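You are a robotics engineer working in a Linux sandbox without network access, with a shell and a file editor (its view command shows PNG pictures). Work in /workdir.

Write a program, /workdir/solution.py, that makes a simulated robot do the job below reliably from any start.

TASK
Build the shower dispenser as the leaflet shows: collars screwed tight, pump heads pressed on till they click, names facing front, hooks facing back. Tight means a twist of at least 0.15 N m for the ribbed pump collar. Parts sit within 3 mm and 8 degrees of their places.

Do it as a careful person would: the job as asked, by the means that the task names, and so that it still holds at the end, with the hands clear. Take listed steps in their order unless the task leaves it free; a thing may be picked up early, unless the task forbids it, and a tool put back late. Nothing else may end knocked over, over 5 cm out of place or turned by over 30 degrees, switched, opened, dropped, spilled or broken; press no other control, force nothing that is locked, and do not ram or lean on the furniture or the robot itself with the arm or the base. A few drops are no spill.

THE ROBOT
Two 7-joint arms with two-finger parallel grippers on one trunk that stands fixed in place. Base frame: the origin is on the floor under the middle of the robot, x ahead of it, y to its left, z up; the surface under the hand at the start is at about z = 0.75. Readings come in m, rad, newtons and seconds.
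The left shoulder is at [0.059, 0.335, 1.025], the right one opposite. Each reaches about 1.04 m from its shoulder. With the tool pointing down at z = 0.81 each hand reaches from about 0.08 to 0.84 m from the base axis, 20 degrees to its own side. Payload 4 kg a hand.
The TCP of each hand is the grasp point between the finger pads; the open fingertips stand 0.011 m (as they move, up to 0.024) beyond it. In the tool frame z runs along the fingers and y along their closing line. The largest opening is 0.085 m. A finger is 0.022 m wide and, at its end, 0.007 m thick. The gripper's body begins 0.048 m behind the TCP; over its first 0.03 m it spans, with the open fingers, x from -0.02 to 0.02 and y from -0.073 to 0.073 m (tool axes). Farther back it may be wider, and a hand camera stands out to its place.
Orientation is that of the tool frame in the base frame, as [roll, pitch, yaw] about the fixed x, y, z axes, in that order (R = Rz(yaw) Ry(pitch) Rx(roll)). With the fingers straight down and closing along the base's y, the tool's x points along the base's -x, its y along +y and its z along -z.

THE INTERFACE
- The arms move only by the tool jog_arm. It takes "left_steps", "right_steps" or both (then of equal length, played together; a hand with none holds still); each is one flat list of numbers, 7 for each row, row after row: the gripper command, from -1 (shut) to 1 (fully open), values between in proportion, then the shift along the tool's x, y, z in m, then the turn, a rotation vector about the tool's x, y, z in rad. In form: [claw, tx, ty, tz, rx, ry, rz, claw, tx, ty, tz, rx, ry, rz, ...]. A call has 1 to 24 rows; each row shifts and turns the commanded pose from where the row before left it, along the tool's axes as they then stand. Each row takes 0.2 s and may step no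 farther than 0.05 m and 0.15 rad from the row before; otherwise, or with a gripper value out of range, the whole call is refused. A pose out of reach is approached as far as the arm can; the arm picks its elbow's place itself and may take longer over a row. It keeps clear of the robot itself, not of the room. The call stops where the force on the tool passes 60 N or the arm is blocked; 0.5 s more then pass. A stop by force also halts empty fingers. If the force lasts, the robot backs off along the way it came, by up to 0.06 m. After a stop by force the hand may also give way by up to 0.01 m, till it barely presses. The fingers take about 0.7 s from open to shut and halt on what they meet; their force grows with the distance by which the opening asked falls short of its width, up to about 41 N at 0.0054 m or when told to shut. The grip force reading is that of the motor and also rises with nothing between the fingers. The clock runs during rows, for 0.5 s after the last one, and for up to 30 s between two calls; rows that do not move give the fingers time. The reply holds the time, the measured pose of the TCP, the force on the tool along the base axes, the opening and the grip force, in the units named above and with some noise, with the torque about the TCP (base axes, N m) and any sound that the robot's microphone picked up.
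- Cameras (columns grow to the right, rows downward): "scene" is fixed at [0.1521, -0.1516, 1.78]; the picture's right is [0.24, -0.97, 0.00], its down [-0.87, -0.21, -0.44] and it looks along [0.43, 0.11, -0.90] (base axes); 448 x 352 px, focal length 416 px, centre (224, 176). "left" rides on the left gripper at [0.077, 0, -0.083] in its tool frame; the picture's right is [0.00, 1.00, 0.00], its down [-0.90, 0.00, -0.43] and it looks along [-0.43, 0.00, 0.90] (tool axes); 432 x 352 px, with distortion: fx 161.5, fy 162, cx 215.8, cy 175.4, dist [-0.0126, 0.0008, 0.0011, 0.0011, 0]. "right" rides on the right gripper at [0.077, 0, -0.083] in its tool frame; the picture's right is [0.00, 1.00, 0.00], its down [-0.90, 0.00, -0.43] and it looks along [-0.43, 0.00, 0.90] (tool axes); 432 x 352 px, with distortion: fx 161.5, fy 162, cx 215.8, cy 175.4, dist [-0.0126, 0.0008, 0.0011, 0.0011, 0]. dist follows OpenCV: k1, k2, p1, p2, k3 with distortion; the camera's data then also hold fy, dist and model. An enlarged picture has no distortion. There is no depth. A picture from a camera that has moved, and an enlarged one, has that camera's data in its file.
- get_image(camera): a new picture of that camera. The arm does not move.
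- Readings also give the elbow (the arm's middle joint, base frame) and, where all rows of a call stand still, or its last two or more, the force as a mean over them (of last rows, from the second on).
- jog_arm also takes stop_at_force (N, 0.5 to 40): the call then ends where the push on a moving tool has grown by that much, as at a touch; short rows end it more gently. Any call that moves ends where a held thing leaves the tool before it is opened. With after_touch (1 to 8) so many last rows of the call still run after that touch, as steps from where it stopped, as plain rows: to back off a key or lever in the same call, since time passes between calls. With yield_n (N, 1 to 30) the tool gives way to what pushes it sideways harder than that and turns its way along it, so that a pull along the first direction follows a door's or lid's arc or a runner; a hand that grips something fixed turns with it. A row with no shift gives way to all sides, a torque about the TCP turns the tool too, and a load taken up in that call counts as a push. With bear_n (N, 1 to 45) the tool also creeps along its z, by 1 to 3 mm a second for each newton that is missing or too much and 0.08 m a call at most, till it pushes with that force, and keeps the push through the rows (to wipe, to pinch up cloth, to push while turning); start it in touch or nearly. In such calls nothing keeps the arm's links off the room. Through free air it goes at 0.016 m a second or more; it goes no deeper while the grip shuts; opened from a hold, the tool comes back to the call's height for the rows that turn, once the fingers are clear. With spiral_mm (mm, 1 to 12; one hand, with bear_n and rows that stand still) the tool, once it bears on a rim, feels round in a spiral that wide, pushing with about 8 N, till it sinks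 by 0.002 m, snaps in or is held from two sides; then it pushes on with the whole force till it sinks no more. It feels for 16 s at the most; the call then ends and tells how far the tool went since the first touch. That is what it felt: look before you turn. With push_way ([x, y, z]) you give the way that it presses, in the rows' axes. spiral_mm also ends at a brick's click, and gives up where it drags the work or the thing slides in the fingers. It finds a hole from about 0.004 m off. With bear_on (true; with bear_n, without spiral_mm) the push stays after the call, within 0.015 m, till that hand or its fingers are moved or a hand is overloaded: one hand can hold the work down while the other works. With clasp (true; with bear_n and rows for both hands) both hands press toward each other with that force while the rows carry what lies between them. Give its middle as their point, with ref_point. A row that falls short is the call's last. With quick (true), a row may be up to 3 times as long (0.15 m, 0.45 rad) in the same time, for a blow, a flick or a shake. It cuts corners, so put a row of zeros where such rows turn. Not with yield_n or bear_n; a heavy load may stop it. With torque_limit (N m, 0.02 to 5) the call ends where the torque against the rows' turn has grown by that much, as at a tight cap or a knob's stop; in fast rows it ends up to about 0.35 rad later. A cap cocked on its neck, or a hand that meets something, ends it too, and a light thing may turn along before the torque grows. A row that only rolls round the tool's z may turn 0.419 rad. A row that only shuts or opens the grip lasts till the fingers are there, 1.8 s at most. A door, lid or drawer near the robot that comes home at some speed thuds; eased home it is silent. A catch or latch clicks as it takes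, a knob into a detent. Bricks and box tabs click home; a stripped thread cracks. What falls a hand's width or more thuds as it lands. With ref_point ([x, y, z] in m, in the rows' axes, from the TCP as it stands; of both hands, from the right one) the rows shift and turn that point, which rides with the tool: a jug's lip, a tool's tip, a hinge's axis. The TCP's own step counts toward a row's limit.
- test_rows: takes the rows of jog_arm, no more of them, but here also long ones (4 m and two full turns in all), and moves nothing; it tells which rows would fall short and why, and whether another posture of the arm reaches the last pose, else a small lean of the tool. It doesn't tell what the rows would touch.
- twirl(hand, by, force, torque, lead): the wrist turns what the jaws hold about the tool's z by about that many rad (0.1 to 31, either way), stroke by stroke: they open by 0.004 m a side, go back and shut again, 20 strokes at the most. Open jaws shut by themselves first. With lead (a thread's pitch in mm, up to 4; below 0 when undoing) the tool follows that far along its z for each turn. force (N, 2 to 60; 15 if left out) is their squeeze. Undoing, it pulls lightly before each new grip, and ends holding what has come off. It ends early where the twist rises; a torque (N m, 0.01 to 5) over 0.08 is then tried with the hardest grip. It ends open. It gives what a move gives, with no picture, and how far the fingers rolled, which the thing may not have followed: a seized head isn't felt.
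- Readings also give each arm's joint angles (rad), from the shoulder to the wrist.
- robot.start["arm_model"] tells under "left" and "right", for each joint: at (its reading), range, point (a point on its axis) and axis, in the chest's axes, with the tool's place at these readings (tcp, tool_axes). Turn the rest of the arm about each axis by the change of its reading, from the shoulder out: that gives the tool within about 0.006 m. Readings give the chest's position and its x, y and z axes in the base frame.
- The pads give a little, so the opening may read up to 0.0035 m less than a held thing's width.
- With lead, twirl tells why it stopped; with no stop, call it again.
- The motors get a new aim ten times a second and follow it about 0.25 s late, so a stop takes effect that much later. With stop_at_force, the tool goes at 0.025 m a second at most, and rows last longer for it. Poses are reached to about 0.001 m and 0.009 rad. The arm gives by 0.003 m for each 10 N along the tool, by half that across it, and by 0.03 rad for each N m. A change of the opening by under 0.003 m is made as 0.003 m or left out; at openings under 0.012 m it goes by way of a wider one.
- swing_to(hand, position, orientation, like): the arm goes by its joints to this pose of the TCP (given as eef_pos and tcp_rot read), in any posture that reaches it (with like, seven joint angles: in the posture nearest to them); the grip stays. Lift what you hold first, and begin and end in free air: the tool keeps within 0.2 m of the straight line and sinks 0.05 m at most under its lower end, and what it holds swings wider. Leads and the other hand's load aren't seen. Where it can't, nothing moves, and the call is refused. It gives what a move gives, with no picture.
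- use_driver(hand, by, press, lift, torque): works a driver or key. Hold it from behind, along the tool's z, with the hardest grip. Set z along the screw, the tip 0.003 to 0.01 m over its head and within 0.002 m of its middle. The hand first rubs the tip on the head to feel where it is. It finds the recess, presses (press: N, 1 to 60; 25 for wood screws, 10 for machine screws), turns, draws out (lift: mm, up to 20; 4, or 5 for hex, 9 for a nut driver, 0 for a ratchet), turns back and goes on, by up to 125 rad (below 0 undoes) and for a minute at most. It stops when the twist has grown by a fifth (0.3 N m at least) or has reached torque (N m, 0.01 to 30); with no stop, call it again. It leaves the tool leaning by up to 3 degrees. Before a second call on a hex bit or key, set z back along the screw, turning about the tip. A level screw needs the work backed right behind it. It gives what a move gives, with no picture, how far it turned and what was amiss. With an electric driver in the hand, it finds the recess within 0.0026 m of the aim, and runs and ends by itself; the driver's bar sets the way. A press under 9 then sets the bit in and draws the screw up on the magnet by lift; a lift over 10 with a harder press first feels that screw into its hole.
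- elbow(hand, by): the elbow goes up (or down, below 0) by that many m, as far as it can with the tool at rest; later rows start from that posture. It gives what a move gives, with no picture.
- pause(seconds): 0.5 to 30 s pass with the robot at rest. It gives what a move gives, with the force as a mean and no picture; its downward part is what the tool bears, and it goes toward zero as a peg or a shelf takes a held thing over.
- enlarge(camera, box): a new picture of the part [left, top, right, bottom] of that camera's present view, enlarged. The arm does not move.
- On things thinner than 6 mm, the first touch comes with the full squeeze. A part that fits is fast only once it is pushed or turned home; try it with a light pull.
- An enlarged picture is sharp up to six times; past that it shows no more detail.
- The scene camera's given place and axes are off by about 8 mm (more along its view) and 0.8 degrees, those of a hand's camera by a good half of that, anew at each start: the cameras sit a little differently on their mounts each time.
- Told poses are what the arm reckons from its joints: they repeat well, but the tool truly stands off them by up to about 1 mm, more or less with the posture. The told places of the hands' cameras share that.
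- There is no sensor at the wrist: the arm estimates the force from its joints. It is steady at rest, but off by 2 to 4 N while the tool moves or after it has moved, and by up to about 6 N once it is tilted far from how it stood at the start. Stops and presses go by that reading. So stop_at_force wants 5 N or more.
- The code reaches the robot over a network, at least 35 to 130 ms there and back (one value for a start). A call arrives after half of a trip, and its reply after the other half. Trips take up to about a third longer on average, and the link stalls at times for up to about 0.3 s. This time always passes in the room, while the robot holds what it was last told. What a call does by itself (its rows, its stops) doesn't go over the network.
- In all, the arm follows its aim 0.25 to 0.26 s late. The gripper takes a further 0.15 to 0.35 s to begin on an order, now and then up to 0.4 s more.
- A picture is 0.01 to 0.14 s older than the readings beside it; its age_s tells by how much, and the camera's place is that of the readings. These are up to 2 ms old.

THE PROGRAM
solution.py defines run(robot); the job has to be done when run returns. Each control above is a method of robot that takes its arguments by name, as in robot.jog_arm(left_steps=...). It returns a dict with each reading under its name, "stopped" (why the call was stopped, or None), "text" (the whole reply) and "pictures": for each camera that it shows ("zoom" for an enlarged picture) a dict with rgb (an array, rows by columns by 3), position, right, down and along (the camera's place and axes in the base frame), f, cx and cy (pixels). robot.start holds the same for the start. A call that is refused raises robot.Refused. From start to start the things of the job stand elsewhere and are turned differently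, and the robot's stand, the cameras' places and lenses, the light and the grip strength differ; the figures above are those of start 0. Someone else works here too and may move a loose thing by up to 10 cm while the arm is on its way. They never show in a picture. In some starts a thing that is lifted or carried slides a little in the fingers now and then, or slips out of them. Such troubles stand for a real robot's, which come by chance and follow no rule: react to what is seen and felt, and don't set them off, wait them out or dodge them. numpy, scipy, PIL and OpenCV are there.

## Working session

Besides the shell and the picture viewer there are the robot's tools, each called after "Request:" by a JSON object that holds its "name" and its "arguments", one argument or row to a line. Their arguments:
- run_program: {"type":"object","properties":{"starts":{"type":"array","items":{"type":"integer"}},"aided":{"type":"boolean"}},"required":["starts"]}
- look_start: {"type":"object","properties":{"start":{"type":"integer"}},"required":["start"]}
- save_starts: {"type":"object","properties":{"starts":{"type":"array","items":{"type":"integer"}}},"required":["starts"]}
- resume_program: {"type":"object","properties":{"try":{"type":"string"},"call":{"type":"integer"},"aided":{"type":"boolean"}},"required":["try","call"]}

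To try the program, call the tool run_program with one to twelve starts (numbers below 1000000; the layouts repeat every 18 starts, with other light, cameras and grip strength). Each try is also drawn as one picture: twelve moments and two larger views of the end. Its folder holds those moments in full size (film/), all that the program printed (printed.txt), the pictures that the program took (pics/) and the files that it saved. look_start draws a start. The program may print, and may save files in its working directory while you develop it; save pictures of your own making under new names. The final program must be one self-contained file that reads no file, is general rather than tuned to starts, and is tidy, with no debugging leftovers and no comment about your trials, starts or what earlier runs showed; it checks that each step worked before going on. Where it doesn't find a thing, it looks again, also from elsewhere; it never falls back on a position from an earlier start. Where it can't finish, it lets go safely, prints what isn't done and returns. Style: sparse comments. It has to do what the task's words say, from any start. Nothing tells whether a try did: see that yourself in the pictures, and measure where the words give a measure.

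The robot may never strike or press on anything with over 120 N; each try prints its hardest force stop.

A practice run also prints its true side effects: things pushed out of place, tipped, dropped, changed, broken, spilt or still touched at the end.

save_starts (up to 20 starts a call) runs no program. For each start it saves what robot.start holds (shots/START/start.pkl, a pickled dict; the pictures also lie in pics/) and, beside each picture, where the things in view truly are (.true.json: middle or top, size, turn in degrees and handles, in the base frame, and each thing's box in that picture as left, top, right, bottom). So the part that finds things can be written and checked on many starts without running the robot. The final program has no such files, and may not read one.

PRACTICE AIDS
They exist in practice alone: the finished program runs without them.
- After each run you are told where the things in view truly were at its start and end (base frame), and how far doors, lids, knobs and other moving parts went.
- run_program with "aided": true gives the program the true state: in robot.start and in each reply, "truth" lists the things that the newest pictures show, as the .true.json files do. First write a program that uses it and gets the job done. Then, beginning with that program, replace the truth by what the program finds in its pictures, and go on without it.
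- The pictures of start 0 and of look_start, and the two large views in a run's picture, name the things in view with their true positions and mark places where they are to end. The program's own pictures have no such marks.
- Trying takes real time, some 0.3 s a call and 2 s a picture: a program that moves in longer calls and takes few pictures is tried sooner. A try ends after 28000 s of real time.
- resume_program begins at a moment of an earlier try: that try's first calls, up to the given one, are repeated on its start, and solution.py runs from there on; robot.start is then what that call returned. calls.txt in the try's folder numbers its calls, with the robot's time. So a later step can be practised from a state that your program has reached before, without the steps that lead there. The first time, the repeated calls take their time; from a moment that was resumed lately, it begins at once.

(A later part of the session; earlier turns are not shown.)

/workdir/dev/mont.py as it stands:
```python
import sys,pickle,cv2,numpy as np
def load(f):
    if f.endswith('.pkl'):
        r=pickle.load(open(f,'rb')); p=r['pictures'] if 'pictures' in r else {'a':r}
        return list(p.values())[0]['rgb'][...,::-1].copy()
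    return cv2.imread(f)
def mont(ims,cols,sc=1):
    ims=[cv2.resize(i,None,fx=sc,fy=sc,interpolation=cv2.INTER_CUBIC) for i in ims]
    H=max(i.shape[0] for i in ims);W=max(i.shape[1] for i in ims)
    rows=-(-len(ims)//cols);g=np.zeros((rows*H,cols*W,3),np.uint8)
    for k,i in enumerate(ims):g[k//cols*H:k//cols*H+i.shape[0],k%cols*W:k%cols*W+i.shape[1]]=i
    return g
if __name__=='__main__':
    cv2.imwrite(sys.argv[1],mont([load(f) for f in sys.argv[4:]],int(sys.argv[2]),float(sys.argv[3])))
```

```bash
cd /workdir; cat > dev/basefit.py <<'EOF'
import pickle,numpy as np,cv2,sys
from scipy.spatial.transform import Rotation as Rot
from scipy.optimize import least_squares
sys.path.insert(0,'dev')
from mont import mont
OFF=float(sys.argv[1]) if len(sys.argv)>1 else 0.5
class V:
    def __init__(s,f,h):
        p=list(pickle.load(open(f,'rb'))['pictures'].values())[0]; s.p=p; s.h=h
        s.img=cv2.GaussianBlur(p['rgb'].astype(np.float32),(0,0),0.8)
        U,_,W=np.linalg.svd(np.c_[p['right'],p['down'],p['along']]); s.A=U@W
    def proj(s,P,m):
        A=s.A@Rot.from_rotvec(m[3:6]).as_matrix(); c=s.p['position']+s.A@m[:3]
        d=(P-c)@A
        return d[:,:2]/d[:,2:]*s.p['f']*(1+m[6])+[s.p['cx']-OFF,s.p['cy']-OFF]
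    def search(s,uv,n,w):
        t=np.arange(-w-1,w+1.01,0.5); tg=n[:,::-1]*[1,-1]; pr=0
        for k in(-1.5,0,1.5):
            q=(uv[:,None]+t[None,:,None]*n[:,None]+k*tg[:,None]).astype(np.float32)
            pr=pr+cv2.remap(s.img,q[...,0],q[...,1],cv2.INTER_LINEAR,borderMode=cv2.BORDER_REPLICATE)/3
        g=(pr[:,2:]-pr[:,:-2]).mean(2); t=t[1:-1]
        g=np.maximum(g,0)
        i=np.clip(np.argmax(g*np.exp(-0.5*(t/w)**2),1),1,len(t)-2); r=np.arange(len(i))
        a,b,c=g[r,i-1],g[r,i],g[r,i+1]
        return t[i]+0.5*np.clip(0.5*(a-c)/np.minimum(a-2*b+c,-1e-6),-1,1),b
def rect(x0,x1,y0,y1,z,n,sg,sides=(0,1,2,3)):
    P=[];N=[];t=(np.arange(n)+.5)/n*.8+.1
    for k in sides:
        if k<2: P.append(np.c_[np.full(n,(x0,x1)[k]),y0+(y1-y0)*t,np.full(n,z)]);N.append(np.tile([(1,-1)[k]*sg,0,0],(n,1)))
        else: P.append(np.c_[x0+(x1-x0)*t,np.full(n,(y0,y1)[k-2]),np.full(n,z)]);N.append(np.tile([0,(1,-1)[k-2]*sg,0],(n,1)))
    return np.vstack(P),np.vstack(N)
names='x y z yaw hx hy px py pitch kx khx ky khy lx ly lz sx shx shy'.split()
g0=np.array([.54,-.021,.788,0,.032,.133,.024,.024,.07,.017,.003,.118,.008,-.056,.108,-.012,-.047,.003,.021])
def model(g):
    d=dict(zip(names,g));globals().update(d)
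    R=[rect(-hx,hx,-hy,hy,0,20,1),rect(lx,-hx,-ly,ly,lz,12,1,(0,2,3))]
    for k in(-1,0,1):
        R.append(rect(-px,px,k*pitch-py,k*pitch+py,0,8,-1));R.append(rect(sx-shx,sx+shx,k*pitch-shy,k*pitch+shy,lz,6,-1))
    for k in(-1,1):R.append(rect(kx-khx,kx+khx,k*ky-khy,k*ky+khy,0,3,-1))
    P=np.vstack([r[0] for r in R]);N=np.vstack([r[1] for r in R]);M=Rot.from_euler('z',yaw).as_matrix()
    return P@M.T+[x,y,z],N@M.T
if __name__=='__main__':
  for h in 'rl':
    views=[V(f'runs/005_start1/{h}c{k}.pkl',0) for k in range(9)]
    X=np.r_[g0,np.zeros(7)]
    if h=='l': X[:len(g0)]=G
    prior=np.r_[[.02]*3,.05,[.003]*(len(g0)-4),[.005]*3,[.01]*3,1e-5]
    X0=X.copy()
    for w in(12,10,8,6,4,3,3,2,2):
        P,N=model(X);obs=[]
        for v in views:
            m=X[-7:];uv=v.proj(P,m);tg=v.proj(P+1e-4*np.cross(N,[0,0,1]),m)-uv;n=tg[:,::-1]*[1,-1];n/=np.linalg.norm(n,axis=1)[:,None]
            n*=np.sign(((v.proj(P+1e-4*N,m)-uv)*n).sum(1))[:,None]
            t,g=v.search(uv,n,w);ok=(g>5)&(uv>3).all(1)&(uv<[428,345]).all(1)
            obs.append((v,ok,uv+t[:,None]*n,n))
        def f(X):
            P,_=model(X)
            return np.concatenate([((v.proj(P,X[-7:])-q)*n).sum(1)[ok] for v,ok,q,n in obs]+[(X-X0)/prior])
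        r=least_squares(f,X,loss='cauchy',f_scale=w/4,x_scale=prior);X=r.x
    G=X[:len(g0)]
    print(h,'med res',np.median(abs(r.fun)),{n:round(float(a)*1000,2) for n,a in zip(names,X)},(X[-7:]*1000).round(2))
    P,_=model(X)
    print([round(float(np.median(abs(((v.proj(P,X[-7:])-q)*n).sum(1)[ok]))),2) for v,ok,q,n in obs])
    ims=[]
    for v in views:
        im=cv2.resize(v.p['rgb'][...,::-1],None,fx=2,fy=2)
        for u in v.proj(P,X[-7:]):cv2.circle(im,tuple(np.round((u+.5)*2-.5).astype(int).tolist()),1,(0,0,255),-1)
        ims.append(im)
    cv2.imwrite(f'tmp/{h}.png',mont([ims[i] for i in(1,4,5,7)],2))
EOF
python3 dev/basefit.py 0.5; python3 dev/basefit.py 0 | grep med
```

```text
r med res 0.16721680418060492 {'x': 541.01, 'y': -23.52, 'z': 792.34, 'yaw': 1.28, 'hx': 29.98, 'hy': 127.96, 'px': 23.8, 'py': 23.81, 'pitch': 68.0, 'kx': 16.02, 'khx': 2.57, 'ky': 112.98, 'khy': 7.54, 'lx': -53.99, 'ly': 101.93, 'lz': -14.03, 'sx': -46.98, 'shx': 2.65, 'shy': 20.62} [ 0.06  0.13  3.36 -3.67 -4.6  -6.2   0.  ]
[0.17, 0.21, 0.11, 0.28, 0.13, 0.16, 0.15, 0.15, 0.18]
l med res 0.13961305269946947 {'x': 540.81, 'y': -24.23, 'z': 794.05, 'yaw': 1.64, 'hx': 30.02, 'hy': 128.09, 'px': 23.78, 'py': 23.76, 'pitch': 68.03, 'kx': 16.07, 'khx': 2.46, 'ky': 113.02, 'khy': 7.47, 'lx': -54.1, 'ly': 102.07, 'lz': -14.02, 'sx': -47.03, 'shx': 2.61, 'shy': 20.57} [-0.79  1.6  -1.34 -4.11 -4.77 -5.03 -0.  ]
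[0.12, 0.21, 0.12, 0.16, 0.12, 0.11, 0.15, 0.19, 0.14]
r med res 0.1654528369281105 {'x': 540.99, 'y': -23.51, 'z': 792.22, 'yaw': 1.21, 'hx': 29.96, 'hy': 127.98, 'px': 23.79, 'py': 23.8, 'pitch': 67.99, 'kx': 16.01, 'khx': 2.58, 'ky': 112.99, 'khy': 7.55, 'lx': -53.95, 'ly': 101.92, 'lz': -14.02, 'sx': -46.95, 'shx': 2.64, 'shy': 20.62} [ 0.34  0.25  3.37 -4.75 -4.08 -6.05  0.  ]
l med res 0.14044626504698604 {'x': 540.81, 'y': -24.21, 'z': 793.96, 'yaw': 1.46, 'hx': 30.0, 'hy': 128.1, 'px': 23.76, 'py': 23.76, 'pitch': 68.03, 'kx': 16.06, 'khx': 2.48, 'ky': 113.03, 'khy': 7.47, 'lx': -54.06, 'ly': 102.07, 'lz': -14.02, 'sx': -47.0, 'shx': 2.61, 'shy': 20.56} [-0.52  1.76 -1.34 -5.11 -4.24 -4.81 -0.  ]
```

View /workdir/tmp/r.png

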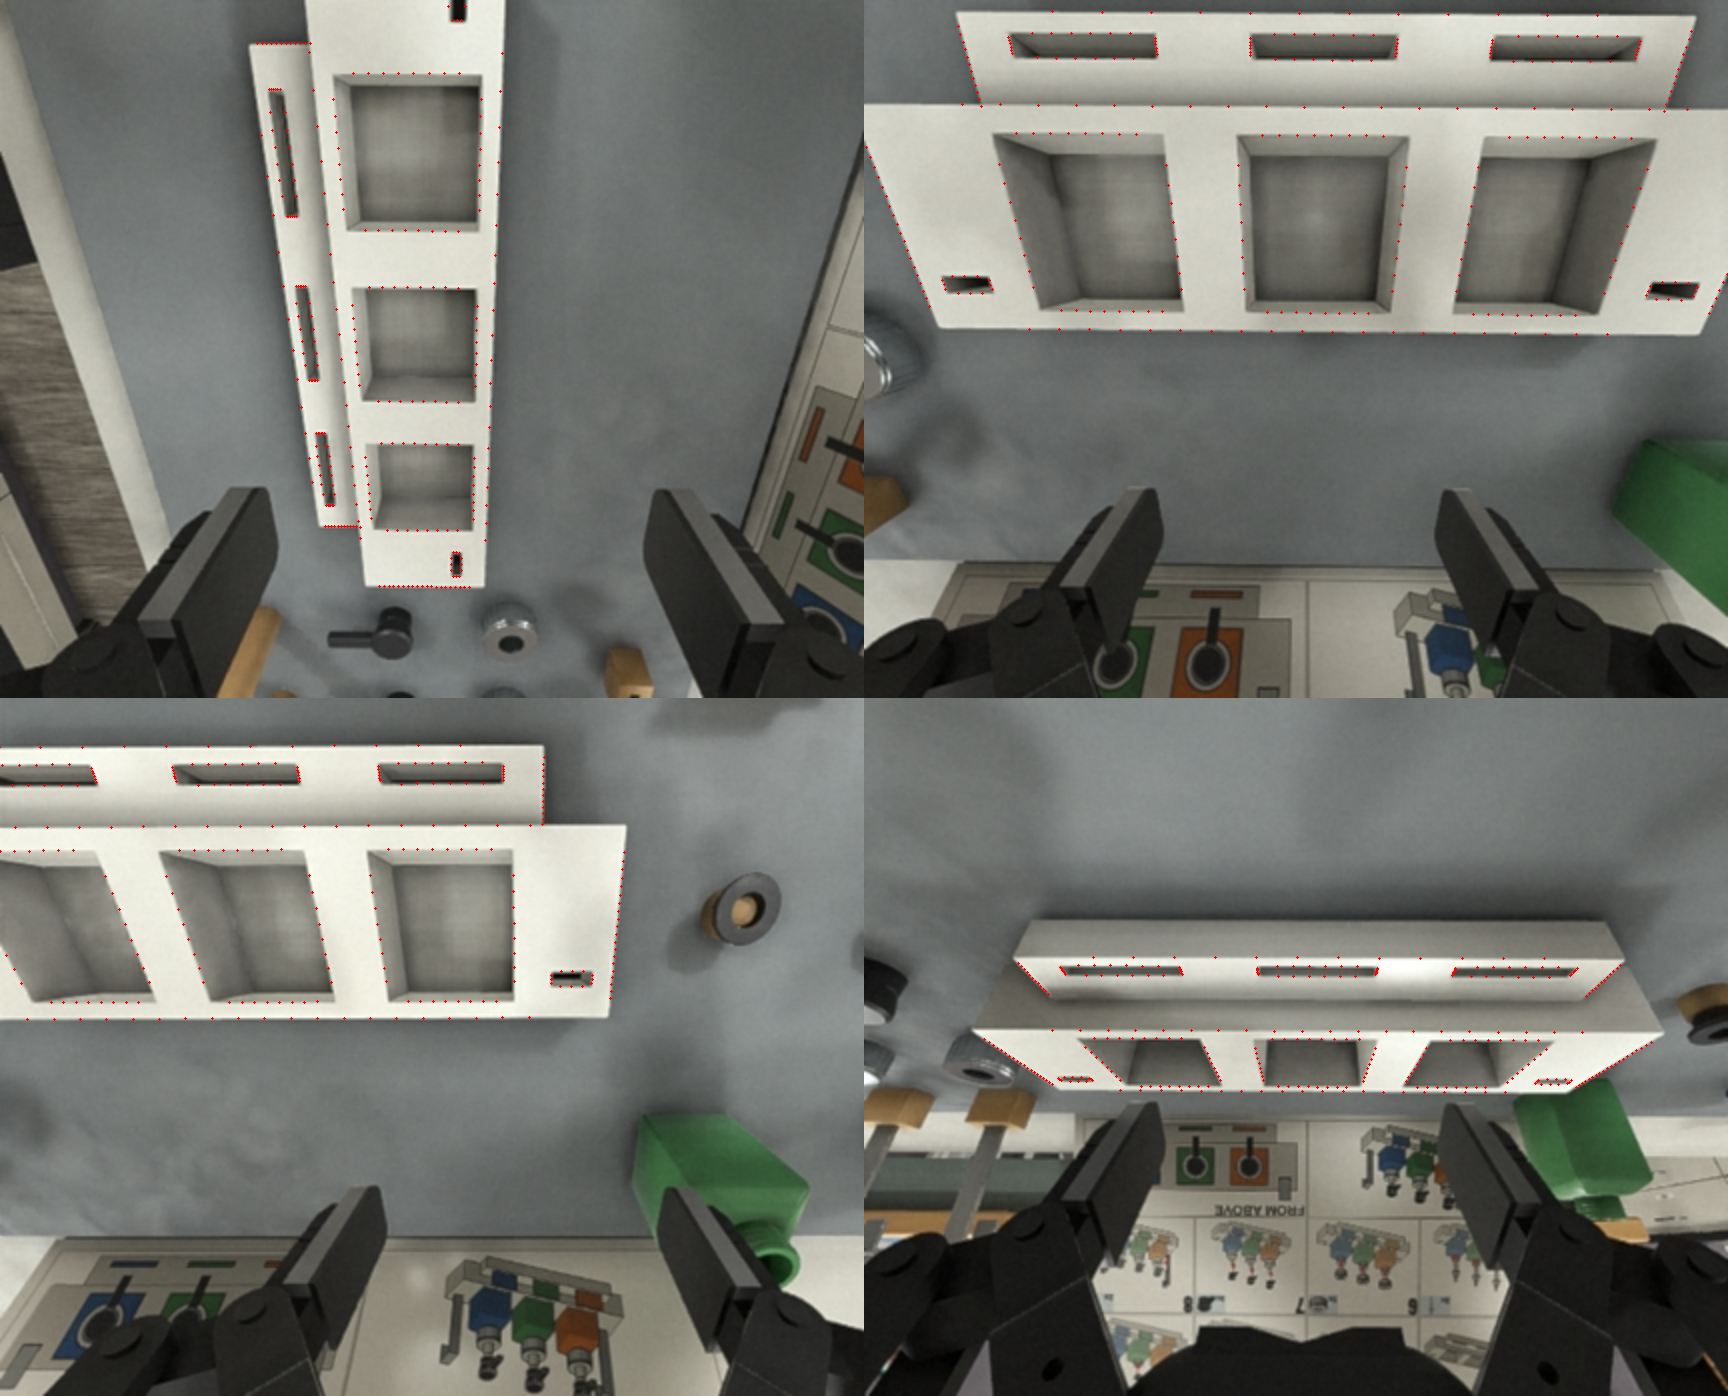

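```bash
cd /workdir; cat > dev/base2.py <<'EOF'
import pickle
import numpy as np
import cv2
from scipy.spatial.transform import Rotation as Rot

DOWN = np.diag([-1.0, 1.0, -1.0])
def att(a): return Rot.from_euler('ZYX', [a[0], a[1], a[2] if len(a) > 2 else 0]).as_matrix() @ DOWN

class H:
    def __init__(s, robot, name, shared):
        s.r = robot; s.h = name; s.sh = shared; s.claw = 1.0
        s.p, s.R = s.pose(); s.a = np.zeros(3)
        s.a = Rot.from_matrix(s.R @ DOWN).as_euler('ZYX')
    @property
    def last(s): return s.sh['last']
    def pose(s):
        return np.array(s.last[s.h + '_eef_pos']), Rot.from_euler('xyz', s.last[s.h + '_tcp_rot']).as_matrix()
    def jog(s, rows, **kw):
        for i in range(0, len(rows), 24):
            s.sh['last'] = s.r.jog_arm(**{s.h + '_steps': [float(v) for r in rows[i:i + 24] for v in r]}, **kw)
            if s.last['stopped']: break
        return s.last
    def go(s, p=None, a=None, step=0.04, still=0, **kw):
        p = s.p.copy() if p is None else np.array([s.p[i] if v is None else v for i, v in enumerate(p)], float)
        a = s.a if a is None else np.r_[a, 0, 0][:3].astype(float)
        n = int(max(1, np.ceil(np.linalg.norm(p - s.p) / step), np.ceil(np.abs(a - s.a).sum() / 0.13)))
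        rows = []; R0 = s.R; p0 = s.p
        for i in range(n):
            R1 = att(s.a + (a - s.a) * (i + 1) / n)
            rows.append([s.claw, *(R0.T @ (p - s.p) / n), *Rot.from_matrix(R0.T @ R1).as_rotvec()]); R0 = R1
        s.jog(rows + [[s.claw] + [0] * 6] * still, **kw)
        s.p, s.R, s.a = p, R0, a
        if s.last['stopped']:
            d = (p - p0) / np.linalg.norm(p - p0)
            s.p = p0 + d * ((s.pose()[0] - p0) @ d)
        return s.last
    def fix(s, tol=0.0002):
        for i in range(4):
            p, R = s.pose(); e = s.p - p; r = Rot.from_matrix(R.T @ s.R).as_rotvec()
            print('   err', (e * 1000).round(1), (r * 1000).round(0))
            if np.abs(e).max() < tol and np.abs(r).max() < 0.004: break
            s.jog([[s.claw, *(s.R.T @ e * (i > 0)), *(r * (i > 0))], [s.claw] + [0] * 6])
    def grip(s, w):
        s.claw = float(np.clip(w / 0.085 * 2 - 1, -1, 1))
        return s.jog([[s.claw, 0, 0, 0, 0, 0, 0]])
    def still(s, n=2, **kw): return s.jog([[s.claw] + [0] * 6] * n, **kw)
    def look(s, P, name, k=4):
        p, R = s.pose(); d = R.T @ (np.array(P) - p) - [0.077, 0, -0.083]
        z = d @ [-0.4298, 0, 0.9029]
        u, v = 215.8 + 161.5 * d[1] / z, 175.4 + 161.5 * (d @ [-0.9029, 0, -0.4298]) / z
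        w, hh = 432 / k / 2, 352 / k / 2
        u = np.clip(u, w, 432 - w); v = np.clip(v, hh, 352 - hh)
        rep = s.r.enlarge(camera=s.h, box=[int(round(b)) for b in (u - w, v - hh, u + w, v + hh)])
        rep['readings'] = {k: v for k, v in s.last.items() if k != 'pictures'}
        pickle.dump(rep, open(name + '.pkl', 'wb'))
        return rep
    def st(s, tag='', more=False):
        r = s.last; h = s.h
        print(tag, r['clock'], r[h + '_eef_pos'], 'F', r[h + '_contact_force'], 'Tz', r[h + '_ft_torque'][2], 'w', r[h + '_opening'], 'g', r[h + '_grip_force'], (r['stopped'] or '')[:70], {k: v for k, v in r.items() if 'sound' in k or 'heard' in k} or '')
        if more: print([l for l in r['text'].split('\n') if not l.startswith(('left', 'right', 'chest', 'clock'))], [k for k in r if not k.startswith(('left', 'right', 'chest', 'clock'))])
def hands(robot):
    sh = {'last': robot.start}
    return H(robot, 'left', sh), H(robot, 'right', sh)
def truth(rep, name):
    print('   truth', [(t['centre'], t['yaw'], t['tilt'], t['foot_top_z']) for t in rep.get('truth', []) if name in t['name']])
EOF
cat dev/base2.py > solution.py; cat >> solution.py <<'EOF'

def run(robot):
    L, R = hands(robot)
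    Y = -0.025
    B = np.array([0.5408, -0.0242])
    def show(h, o, name, dz, k):
        sg = 1 if h is L else -1
        h.go([None, None, 1.07]); h.go([0.48, Y + sg * 0.05, 1.07], still=3)
        h.look(h.p - [0, 0, 0.02], name + '_own', 3)
        o.go([0.48, Y - sg * 0.25, 0.97], [-sg * np.pi / 2, 1.35]); o.go([0.48, Y - sg * 0.02, 0.945], still=4)
        o.look(h.p - [0, 0, dz], name + '_side', k)
        if name in ('seal', 'pump', 'collar', 'head', 'hook', 'bottle'):
            a = h.a.copy()
            h.go(None, [a[0] + sg * np.pi / 2, 0], still=3)
            o.look(h.p - [0, 0, dz], name + '_side2', k)
            o.look(h.p + [0, 0, 0.01], name + '_side3', 1.2)
            if name in ('collar', 'head'):
                h.go(None, [a[0] + sg * np.pi / 2, 0.5], still=3)
                o.look(h.p + h.R[:, 2] * dz, name + '_side4', k)
            h.go(None, a)
        o.go([0.45, Y - sg * 0.30, 1.0])
    def pick(h, p, yaw, w, tag):
        h.grip(w); h.go([p[0], p[1], 0.95], [yaw, 0]); h.go([p[0], p[1], p[2] + 0.01]); h.go(p, step=0.005); h.fix()
        h.grip(0); h.st(tag + ' gripped'); h.look(h.p - [0, 0, 0.02], tag + '_got', 3)
        h.go([None, None, p[2] + 0.03], step=0.005); h.st('lifted')
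    def put(h, xy, z0, z1, tag, f=8):
        h.go([xy[0], xy[1], None]); h.go([None, None, z0]); h.fix()
        h.look(h.p - [0, 0, 0.03], tag + '_over', 3)
        h.go([None, None, z1], step=0.002, stop_at_force=f); h.st(tag + ' put', True)
    R.go([0.45, Y - 0.30, 1.0])
    L.go([0.5, Y + 0.1, 0.95], [0, 0]); L.grip(0); L.go([B[0], B[1] + 0.11, 0.95]); L.go([None, None, 0.83]); L.go([None, None, 0.80], step=0.002, stop_at_force=6); L.st('base top')
    L.go([None, None, 0.95])
    pick(L, [0.4555, 0.3155, 0.808], np.pi / 2, 0.025, 'plate'); show(L, R, 'plate', 0.03, 2.5)
    put(L, B + [-0.047, 0], 0.83, 0.80, 'plate'); L.grip(0.014); L.go([None, None, 0.95]); truth(L.look([*B, 0.8], 'plate_in', 3), 'green name')
    pick(L, [0.6505, 0.1555, 0.8195], 0, 0.07, 'bottle'); show(L, R, 'bottle', 0.015, 1.5)
    put(L, B, 0.86, 0.81, 'bottle'); L.grip(0.058); L.go([None, None, 0.95]); truth(L.look([*B, 0.8], 'bottle_in', 3), 'green disp')
    pick(L, [0.5355, 0.1555, 0.800], 0, 0.04, 'seal'); show(L, R, 'seal', 0.025, 4)
    put(L, B, 0.89, 0.86, 'seal'); L.grip(0.034); L.go([None, None, 0.90]); truth(L.look([*B, 0.85], 'seal_in', 5), 'seal')
    L.grip(0); L.go([None, None, 0.86], step=0.002, stop_at_force=6); L.st('seal touch', True)
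    L.still(5, bear_n=20); L.st('seal press', True); L.p = L.pose()[0]
    L.go([None, None, 0.92]); truth(L.look([*B, 0.85], 'seal_in2', 5), 'seal')
    L.go([0.45, Y + 0.30, 1.0])
    R.go(None, [0, 0])
    B = np.array([0.5410, -0.0235])
    pick(R, [0.4405, -0.214, 0.861], 0, 0.035, 'pump'); R.go([None, None, 0.95], step=0.01); show(R, L, 'pump', 0.055, 1.5)
    put(R, B, 0.96, 0.87, 'pump'); R.grip(0.03); R.go([None, None, 0.95]); truth(R.look([*B, 0.86], 'pump_in', 5), 'r pump')
    pick(R, [0.5905, -0.214, 0.7875], 0, 0.05, 'collar'); show(R, L, 'collar', 0.02, 3)
    put(R, B, 0.92, 0.85, 'collar')
    for i in range(3):
        R.sh['last'] = robot.twirl(hand='right', by=12, force=15, torque=0.2, lead=3); R.st('twirl', True); print(R.last['right_tcp_rot'], R.last['text'][-600:])
        break
    R.p, R.R = R.pose(); R.a = Rot.from_matrix(R.R @ DOWN).as_euler('ZYX'); R.claw = 0.05 / 0.085 * 2 - 1
    R.go([None, None, 0.95]); R.go(None, [0, 0]); truth(R.look([*B, 0.86], 'collar_in', 5), 'collar')
    pick(R, [0.5205, -0.214, 0.7875], 0, 0.045, 'head'); show(R, L, 'head', 0.02, 2.5)
    put(R, B, 0.93, 0.86, 'head')
    R.still(8, bear_n=25); R.st('head press', True); R.p = R.pose()[0]
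    R.grip(0.04); R.go([None, None, 0.97]); truth(R.look([*B, 0.86], 'head_in', 5), 'head')
    pick(R, [0.6705, -0.254, 0.875], 0, 0.035, 'hook'); show(R, L, 'hook', 0.06, 1.3)
    put(R, B + [0.016, -0.113], 0.92, 0.86, 'hook'); R.grip(0.025); R.go([None, None, 0.97]); truth(R.look([*B, 0.86], 'hook_in', 2), 'hook')
EOF
```

```text
(no output)
```

Request:
{"name": "run_program", "arguments": {
  "starts": [1],
  "aided": true
}}

```text
start 1: the program ran to its end; ended at 399 s after 246 calls; force stops 0; side effects: none; picture: runs/006_start1/film.png
truly, at the start (base frame, m): orange dispenser bottle middle [0.689, 0.394, 0.803], turned 2.0 degrees; neck seal middle [0.535, 0.315, 0.775], turned -90.0 degrees; dispenser pump middle [0.44, -0.215, 0.814], turned -90.0 degrees; orange name plate middle [0.455, 0.155, 0.78], turned -90.0 degrees; green dispenser bottle middle [0.65, 0.155, 0.803], turned -90.0 degrees; neck seal middle [0.535, 0.235, 0.775], turned -90.0 degrees; dispenser pump middle [0.44, -0.295, 0.814], turned -90.0 degrees; green name plate middle [0.455, 0.315, 0.78], turned -90.0 degrees; blue dispenser bottle middle [0.623, 0.291, 0.803], turned -166.0 degrees; neck seal middle [0.535, 0.155, 0.775], turned -90.0 degrees; dispenser pump middle [0.44, -0.375, 0.814], turned -90.0 degrees; blue name plate middle [0.455, 0.235, 0.78], turned -90.0 degrees; hanging hook middle [0.679, -0.255, 0.814], turned -90.0 degrees; hanging hook middle [0.679, -0.335, 0.814], turned -90.0 degrees; ribbed pump collar middle [0.59, -0.215, 0.769], turned -90.0 degrees; pump head middle [0.507, -0.215, 0.77], turned -90.0 degrees
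truly, at the end (base frame, m): orange dispenser bottle middle [0.689, 0.394, 0.803], turned 2.0 degrees; neck seal middle [0.535, 0.315, 0.775], turned -90.0 degrees; dispenser pump middle [0.541, -0.025, 0.837], turned -115.0 degrees; orange name plate middle [0.455, 0.155, 0.78], turned -90.0 degrees; green dispenser bottle middle [0.542, -0.025, 0.811], turned -90.0 degrees; neck seal middle [0.535, 0.235, 0.775], turned -90.0 degrees; dispenser pump middle [0.44, -0.295, 0.814], turned -90.0 degrees; green name plate middle [0.494, -0.025, 0.784], turned -90.0 degrees; blue dispenser bottle middle [0.623, 0.291, 0.803], turned -166.0 degrees; neck seal middle [0.541, -0.025, 0.852], turned -115.0 degrees; dispenser pump middle [0.44, -0.375, 0.814], turned -90.0 degrees; blue name plate middle [0.455, 0.235, 0.78], turned -90.0 degrees; hanging hook middle [0.611, -0.138, 0.78], turned -90.0 degrees; hanging hook middle [0.68, -0.335, 0.814], turned -90.0 degrees; ribbed pump collar middle [0.542, -0.025, 0.86], turned -81.0 degrees; pump head middle [0.528, -0.025, 0.891], turned -90.0 degrees
ht_mean force: [0.6, 1.07, 0.56]
right_ft_torque: [-0.11, -0.08, 0.17]
right_opening: 0.0476
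right_grip_force: 0.1
right_joint angles: [0.459, 0.754, -0.204, 1.243, 0.152, 1.166, -0.106]
right_elbow: [0.3201, -0.208, 1.3321]
chest position: [-0.0001, -0.0, 1.025]
chest axes: [[1.0, 0.0, 0.0], [0.0, 1.0, 0.0], [0.0, 0.0, 1.0]]
fingers rolled: 12.008
strokes: 5
   truth [([0.54, -0.024, 0.879], -58.0, 0, [0.87, 0.888])]
   err [-0.1  0.1  0.8] [2. 2. 7.]
   err [-0.1 -0.1  0.6] [2. 2. 7.]
   err [-0.3 -0.1 -0.6] [ 2.  2. -2.]
   err [ 0.6 -0.1  1. ] [-2. -5. -2.]
head gripped 318.3 [0.521, -0.2148, 0.7886] F [0.2, 2.4, 1.4] Tz 0.05 w 0.0247 g 45.8  
lifted 320.4 [0.5211, -0.2138, 0.8183] F [-1.2, 1.4, 1.4] Tz 0.12 w 0.0247 g 45.6  
   err [-1.5 -0.8 -7.7] [6. 9. 1.]
   err [-1.5 -0.7 -7.7] [7. 9. 1.]
   err [ 0.4 -0.3 -2.2] [-2.  5.  1.]
   err [-0.4  0.   0.8] [ 2. -7.  1.]
head put 350.2 [0.5408, -0.0246, 0.9126] F [-0.6, 2.6, 0.7] Tz 0.03 w 0.0247 g 45.2 stopped in row 12 (right hand): the force on the tool changed by as mu 
["stopped in row 12 (right hand): the force on the tool changed by as much as was asked; the commanded pose now lies on the row's line, as far along as the tool got"] ['stopped', 'text', 'stopped in row 12 (right hand)', 'truth', 'pictures']
head press 352.4 [0.5418, -0.0237, 0.9089] F [-2.6, -0.4, 25.9] Tz 0.14 w 0.0247 g 45.7  {'heard': 'snap'}
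['heard: snap'] ['stopped', 'text', 'heard', 'truth', 'pictures']
   truth [([0.528, -0.025, 0.891], -90.0, 1, [0.88, 0.901])]
   err [ 2.1  2.1 15.8] [-8. -5. -4.]
   err [ 2.   1.9 15.1] [-8. -5. -4.]
   err [0.2 0.3 0.6] [-0. -2. -2.]
   err [ 0.3  0.2 -0.3] [-0. -2. -2.]
hook gripped 366.0 [0.6706, -0.2532, 0.8746] F [-0.4, 2.2, 1.3] Tz 0.01 w 0.014 g 46.0  
lifted 368.1 [0.6704, -0.2533, 0.905] F [-0.4, 2.1, 0.1] Tz 0.05 w 0.014 g 45.7  
   err [ 0.1 -0.3  0.3] [-0.  5.  2.]
   err [ 0.1 -0.2  0.3] [-0.  4.  2.]
   err [ 0.1 -0.2  0.2] [-0.  4.  2.]
   err [ 0.  -0.2  0.4] [ 2. -5.  2.]
hook put 396.4 [0.5564, -0.1369, 0.9073] F [-0.4, 2.0, -0.2] Tz 0.12 w 0.014 g 46.0 stopped in row 11 (right hand): the force on the tool changed by as mu 
["stopped in row 11 (right hand): the force on the tool changed by as much as was asked; the commanded pose now lies on the row's line, as far along as the tool got"] ['stopped', 'text', 'stopped in row 11 (right hand)', 'truth', 'pictures']
   truth [([0.611, -0.138, 0.78], -90.0, 96, [0.76, 0.799]), ([0.68, -0.335, 0.814], -90.0, 4, [0.759, 0.869])]
```

```bash
cd /workdir/runs/006_start1; grep -v "^\[\"stopped\|^left_\|^right_\|^chest" printed.txt | head -72 | cut -c1-210;  python3 ../../dev/mont.py ../../tmp/a.png 5 0.9 *_side*.pkl; ls *_side*.pkl | tr '\n' ' '; python3 ../../dev/mont.py ../../tmp/b.png 6 0.7 *_own.pkl *_over.pkl *_in*.pkl
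```

```text
base top 9.5 [0.5402, 0.0855, 0.8177] F [-0.3, 1.1, 0.8] Tz 0.09 w 0.0 g 36.5 stopped in row 9 (left hand): the force on the tool changed by as much 
   err [0.3 0.5 0.4] [-0. -2. -2.]
   err [0.1 0.5 0.1] [-0. -2. -2.]
   err [-0.4 -0.6  0.3] [-0. -2. -2.]
   err [-0.1  0.6 -0.8] [-0. -2. -2.]
plate gripped 23.4 [0.4549, 0.3155, 0.8075] F [-0.9, -0.1, -1.2] Tz -0.02 w 0.0039 g 41.9  
lifted 25.5 [0.4553, 0.3154, 0.838] F [-0.4, 0.3, -1.5] Tz -0.15 w 0.0039 g 41.9  
   err [-2.1 -0.5  1.9] [-4.  5.  7.]
   err [-2.1 -0.5  2.1] [-4.  7.  7.]
   err [-0.2  0.  -0.1] [ 9.  0. -2.]
   err [-0.1  0.  -0.1] [ 1. -2. -2.]
plate put 49.6 [0.4941, -0.0243, 0.8111] F [0.3, 0.2, 0.2] Tz 0.12 w 0.0039 g 42.0 stopped in row 13 (left hand): the force on the tool changed by as muc 
   truth [([0.495, -0.025, 0.784], -90.0, 0, [0.766, 0.802])]
   err [1.  0.5 0.2] [-2.  4.  2.]
   err [ 0.6  0.3 -0.4] [-2.  5.  2.]
   err [-0.8 -0.2  0.5] [ 2. -3.  2.]
   err [ 0.3 -0.6 -0.8] [ 2. -3.  2.]
bottle gripped 66.2 [0.6501, 0.155, 0.819] F [0.1, 0.8, 0.2] Tz -0.11 w 0.046 g 45.4  
lifted 68.3 [0.6498, 0.1544, 0.8495] F [0.6, 0.1, -1.3] Tz -0.32 w 0.046 g 44.9  
   err [ 0.9  1.1 -0.2] [-6.  5.  2.]
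   err [ 1.4  0.6 -0.2] [-6.  4.  2.]
   err [0.  0.2 0. ] [ 5. -2. -9.]
   err [ 0.   0.  -0.1] [-6.  4.  2.]
bottle put 98.9 [0.5414, -0.0242, 0.8273] F [2.0, 0.2, 1.3] Tz 0.08 w 0.046 g 45.3 stopped in row 20 (left hand): the force on the tool changed by as muc 
   truth [([0.541, -0.024, 0.811], -90.0, 0, [0.768, 0.854])]
   err [ 0.3 -0.4 -0.2] [ 6. -2.  1.]
   err [ 0.2 -0.4 -0.6] [ 6. -2.  2.]
   err [-0.8 -0.1  0.6] [-4. -3.  2.]
   err [ 0.5 -0.5 -0.3] [4. 7. 0.]
seal gripped 113.5 [0.535, 0.155, 0.8001] F [1.5, 0.6, -1.7] Tz 0.06 w 0.0213 g 46.0  
lifted 115.6 [0.536, 0.1558, 0.8297] F [0.3, 0.2, -1.5] Tz -0.2 w 0.0221 g 46.2  
   err [-0.2  0.4 -0.7] [-2. -2. -6.]
   err [ 0.1  0.1 -0.1] [ 0. -3. -6.]
   err [ 0.1  0.1 -0.1] [-1. -4.  4.]
seal put 140.3 [0.541, -0.0238, 0.8768] F [-0.1, 1.1, 0.5] Tz 0.15 w 0.0221 g 45.5 stopped in row 11 (left hand): the force on the tool changed by as muc 
   truth [([0.535, 0.315, 0.775], -90.0, 0, [0.77, 0.78]), ([0.535, 0.235, 0.775], -90.0, 0, [0.77, 0.78]), ([0.541, -0.024, 0.852], -90.0, 0, [0.847, 0.857])]
seal touch 146.7 [0.5407, -0.0243, 0.8806] F [0.1, 1.2, 2.2] Tz -0.01 w 0.0 g 35.9 stopped in row 13 (left hand): the force on the tool changed by as muc 
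seal press 148.3 [0.5414, -0.0251, 0.8803] F [-4.0, 3.9, 20.4] Tz -0.02 w 0.0 g 35.6  
[] ['stopped', 'text', 'truth', 'pictures']
   truth [([0.535, 0.315, 0.775], -90.0, 0, [0.77, 0.78]), ([0.535, 0.235, 0.775], -90.0, 0, [0.77, 0.78]), ([0.541, -0.024, 0.852], -90.0, 0, [0.847, 0.857])]
   err [-1.   2.2  1.8] [-6. -2. -2.]
   err [-1.1  2.3  1.5] [-6. -2. -2.]
   err [ 0.1 -0.2  0.2] [ 2.  2. -2.]
   err [-0.1  0.   0.4] [ 0.  2. -2.]
pump gripped 167.9 [0.4403, -0.2144, 0.8612] F [-0.9, 2.8, 0.3] Tz 0.08 w 0.014 g 45.5  
lifted 170.0 [0.4399, -0.2147, 0.8914] F [0.7, 1.0, -0.3] Tz -0.07 w 0.014 g 46.3  
   err [ 0.3 -0.1  0.5] [-2. -2. -1.]
   err [ 0.2 -0.1  0.4] [-2. -4. -1.]
   err [ 0.2 -0.1  0.3] [-2. -4. -1.]
   err [-0.5  0.4 -0.4] [ 4.  7. -2.]
pump put 205.9 [0.5407, -0.0236, 0.9108] F [-0.8, 1.4, 1.7] Tz 0.05 w 0.014 g 46.1 stopped in row 4 (right hand): the force on the tool changed by as muc 
   truth [([0.54, -0.024, 0.864], -89.0, 0, [0.812, 0.916]), ([0.44, -0.295, 0.814], -90.0, 0, [0.762, 0.866]), ([0.44, -0.375, 0.814], -90.0, 0, [0.762, 0.866])]
   err [-0.4  0.  -0.2] [-1. -4.  9.]
   err [-0.5 -0.1 -0.7] [-2. -2.  9.]
   err [-0.2  0.9  0.4] [-2. -2.  0.]
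   err [ 0.7 -0.6 -0.7] [-2. -2.  0.]
collar gripped 218.8 [0.5908, -0.214, 0.7869] F [-0.6, 2.9, -0.1] Tz -0.02 w 0.0312 g 45.7  
lifted 220.9 [0.591, -0.2139, 0.817] F [-0.6, 0.8, -0.7] Tz 0.04 w 0.0312 g 45.9  
   err [-0.8  0.1 -0.2] [ 4.  9. -7.]
   err [-0.6  0.  -0.6] [ 4.  9. -7.]
   err [-0.1 -0.2  0.5] [-2. -4.  2.]
   err [-0.1 -0.2  0.5] [-2. -4.  2.]
collar put 251.5 [0.5409, -0.0233, 0.8973] F [-0.9, 1.9, 1.1] Tz 0.11 w 0.0312 g 45.7 stopped in row 16 (right hand): the force on the tool changed by as mu 
twirl 301.2 [0.5404, -0.0241, 0.898] F [0.5, 1.0, 0.6] Tz 0.17 w 0.0476 g 0.1  
['fingers rolled: 12.008', 'strokes: 5'] ['stopped', 'text', 'fingers rolled', 'strokes', 'truth', 'pictures']
[-3.141, 0.005, 0.564] ip_force: 35.1
fingers rolled: 12.008
strokes: 5
   truth [([0.54, -0.024, 0.879], -58.0, 0, [0.87, 0.888])]
   err [-0.1  0.1  0.8] [2. 2. 7.]
   err [-0.1 -0.1  0.6] [2. 2. 7.]
   err [-0.3 -0.1 -0.6] [ 2.  2. -2.]
bottle_side.pkl bottle_side2.pkl bottle_side3.pkl collar_side.pkl collar_side2.pkl collar_side3.pkl collar_side4.pkl head_side.pkl head_side2.pkl head_side3.pkl head_side4.pkl hook_side.pkl hook_side2.pkl hook_side3.pkl plate_side.pkl pump_side.pkl pump_side2.pkl pump_side3.pkl seal_side.pkl seal_side2.pkl seal_side3.pkl 
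```

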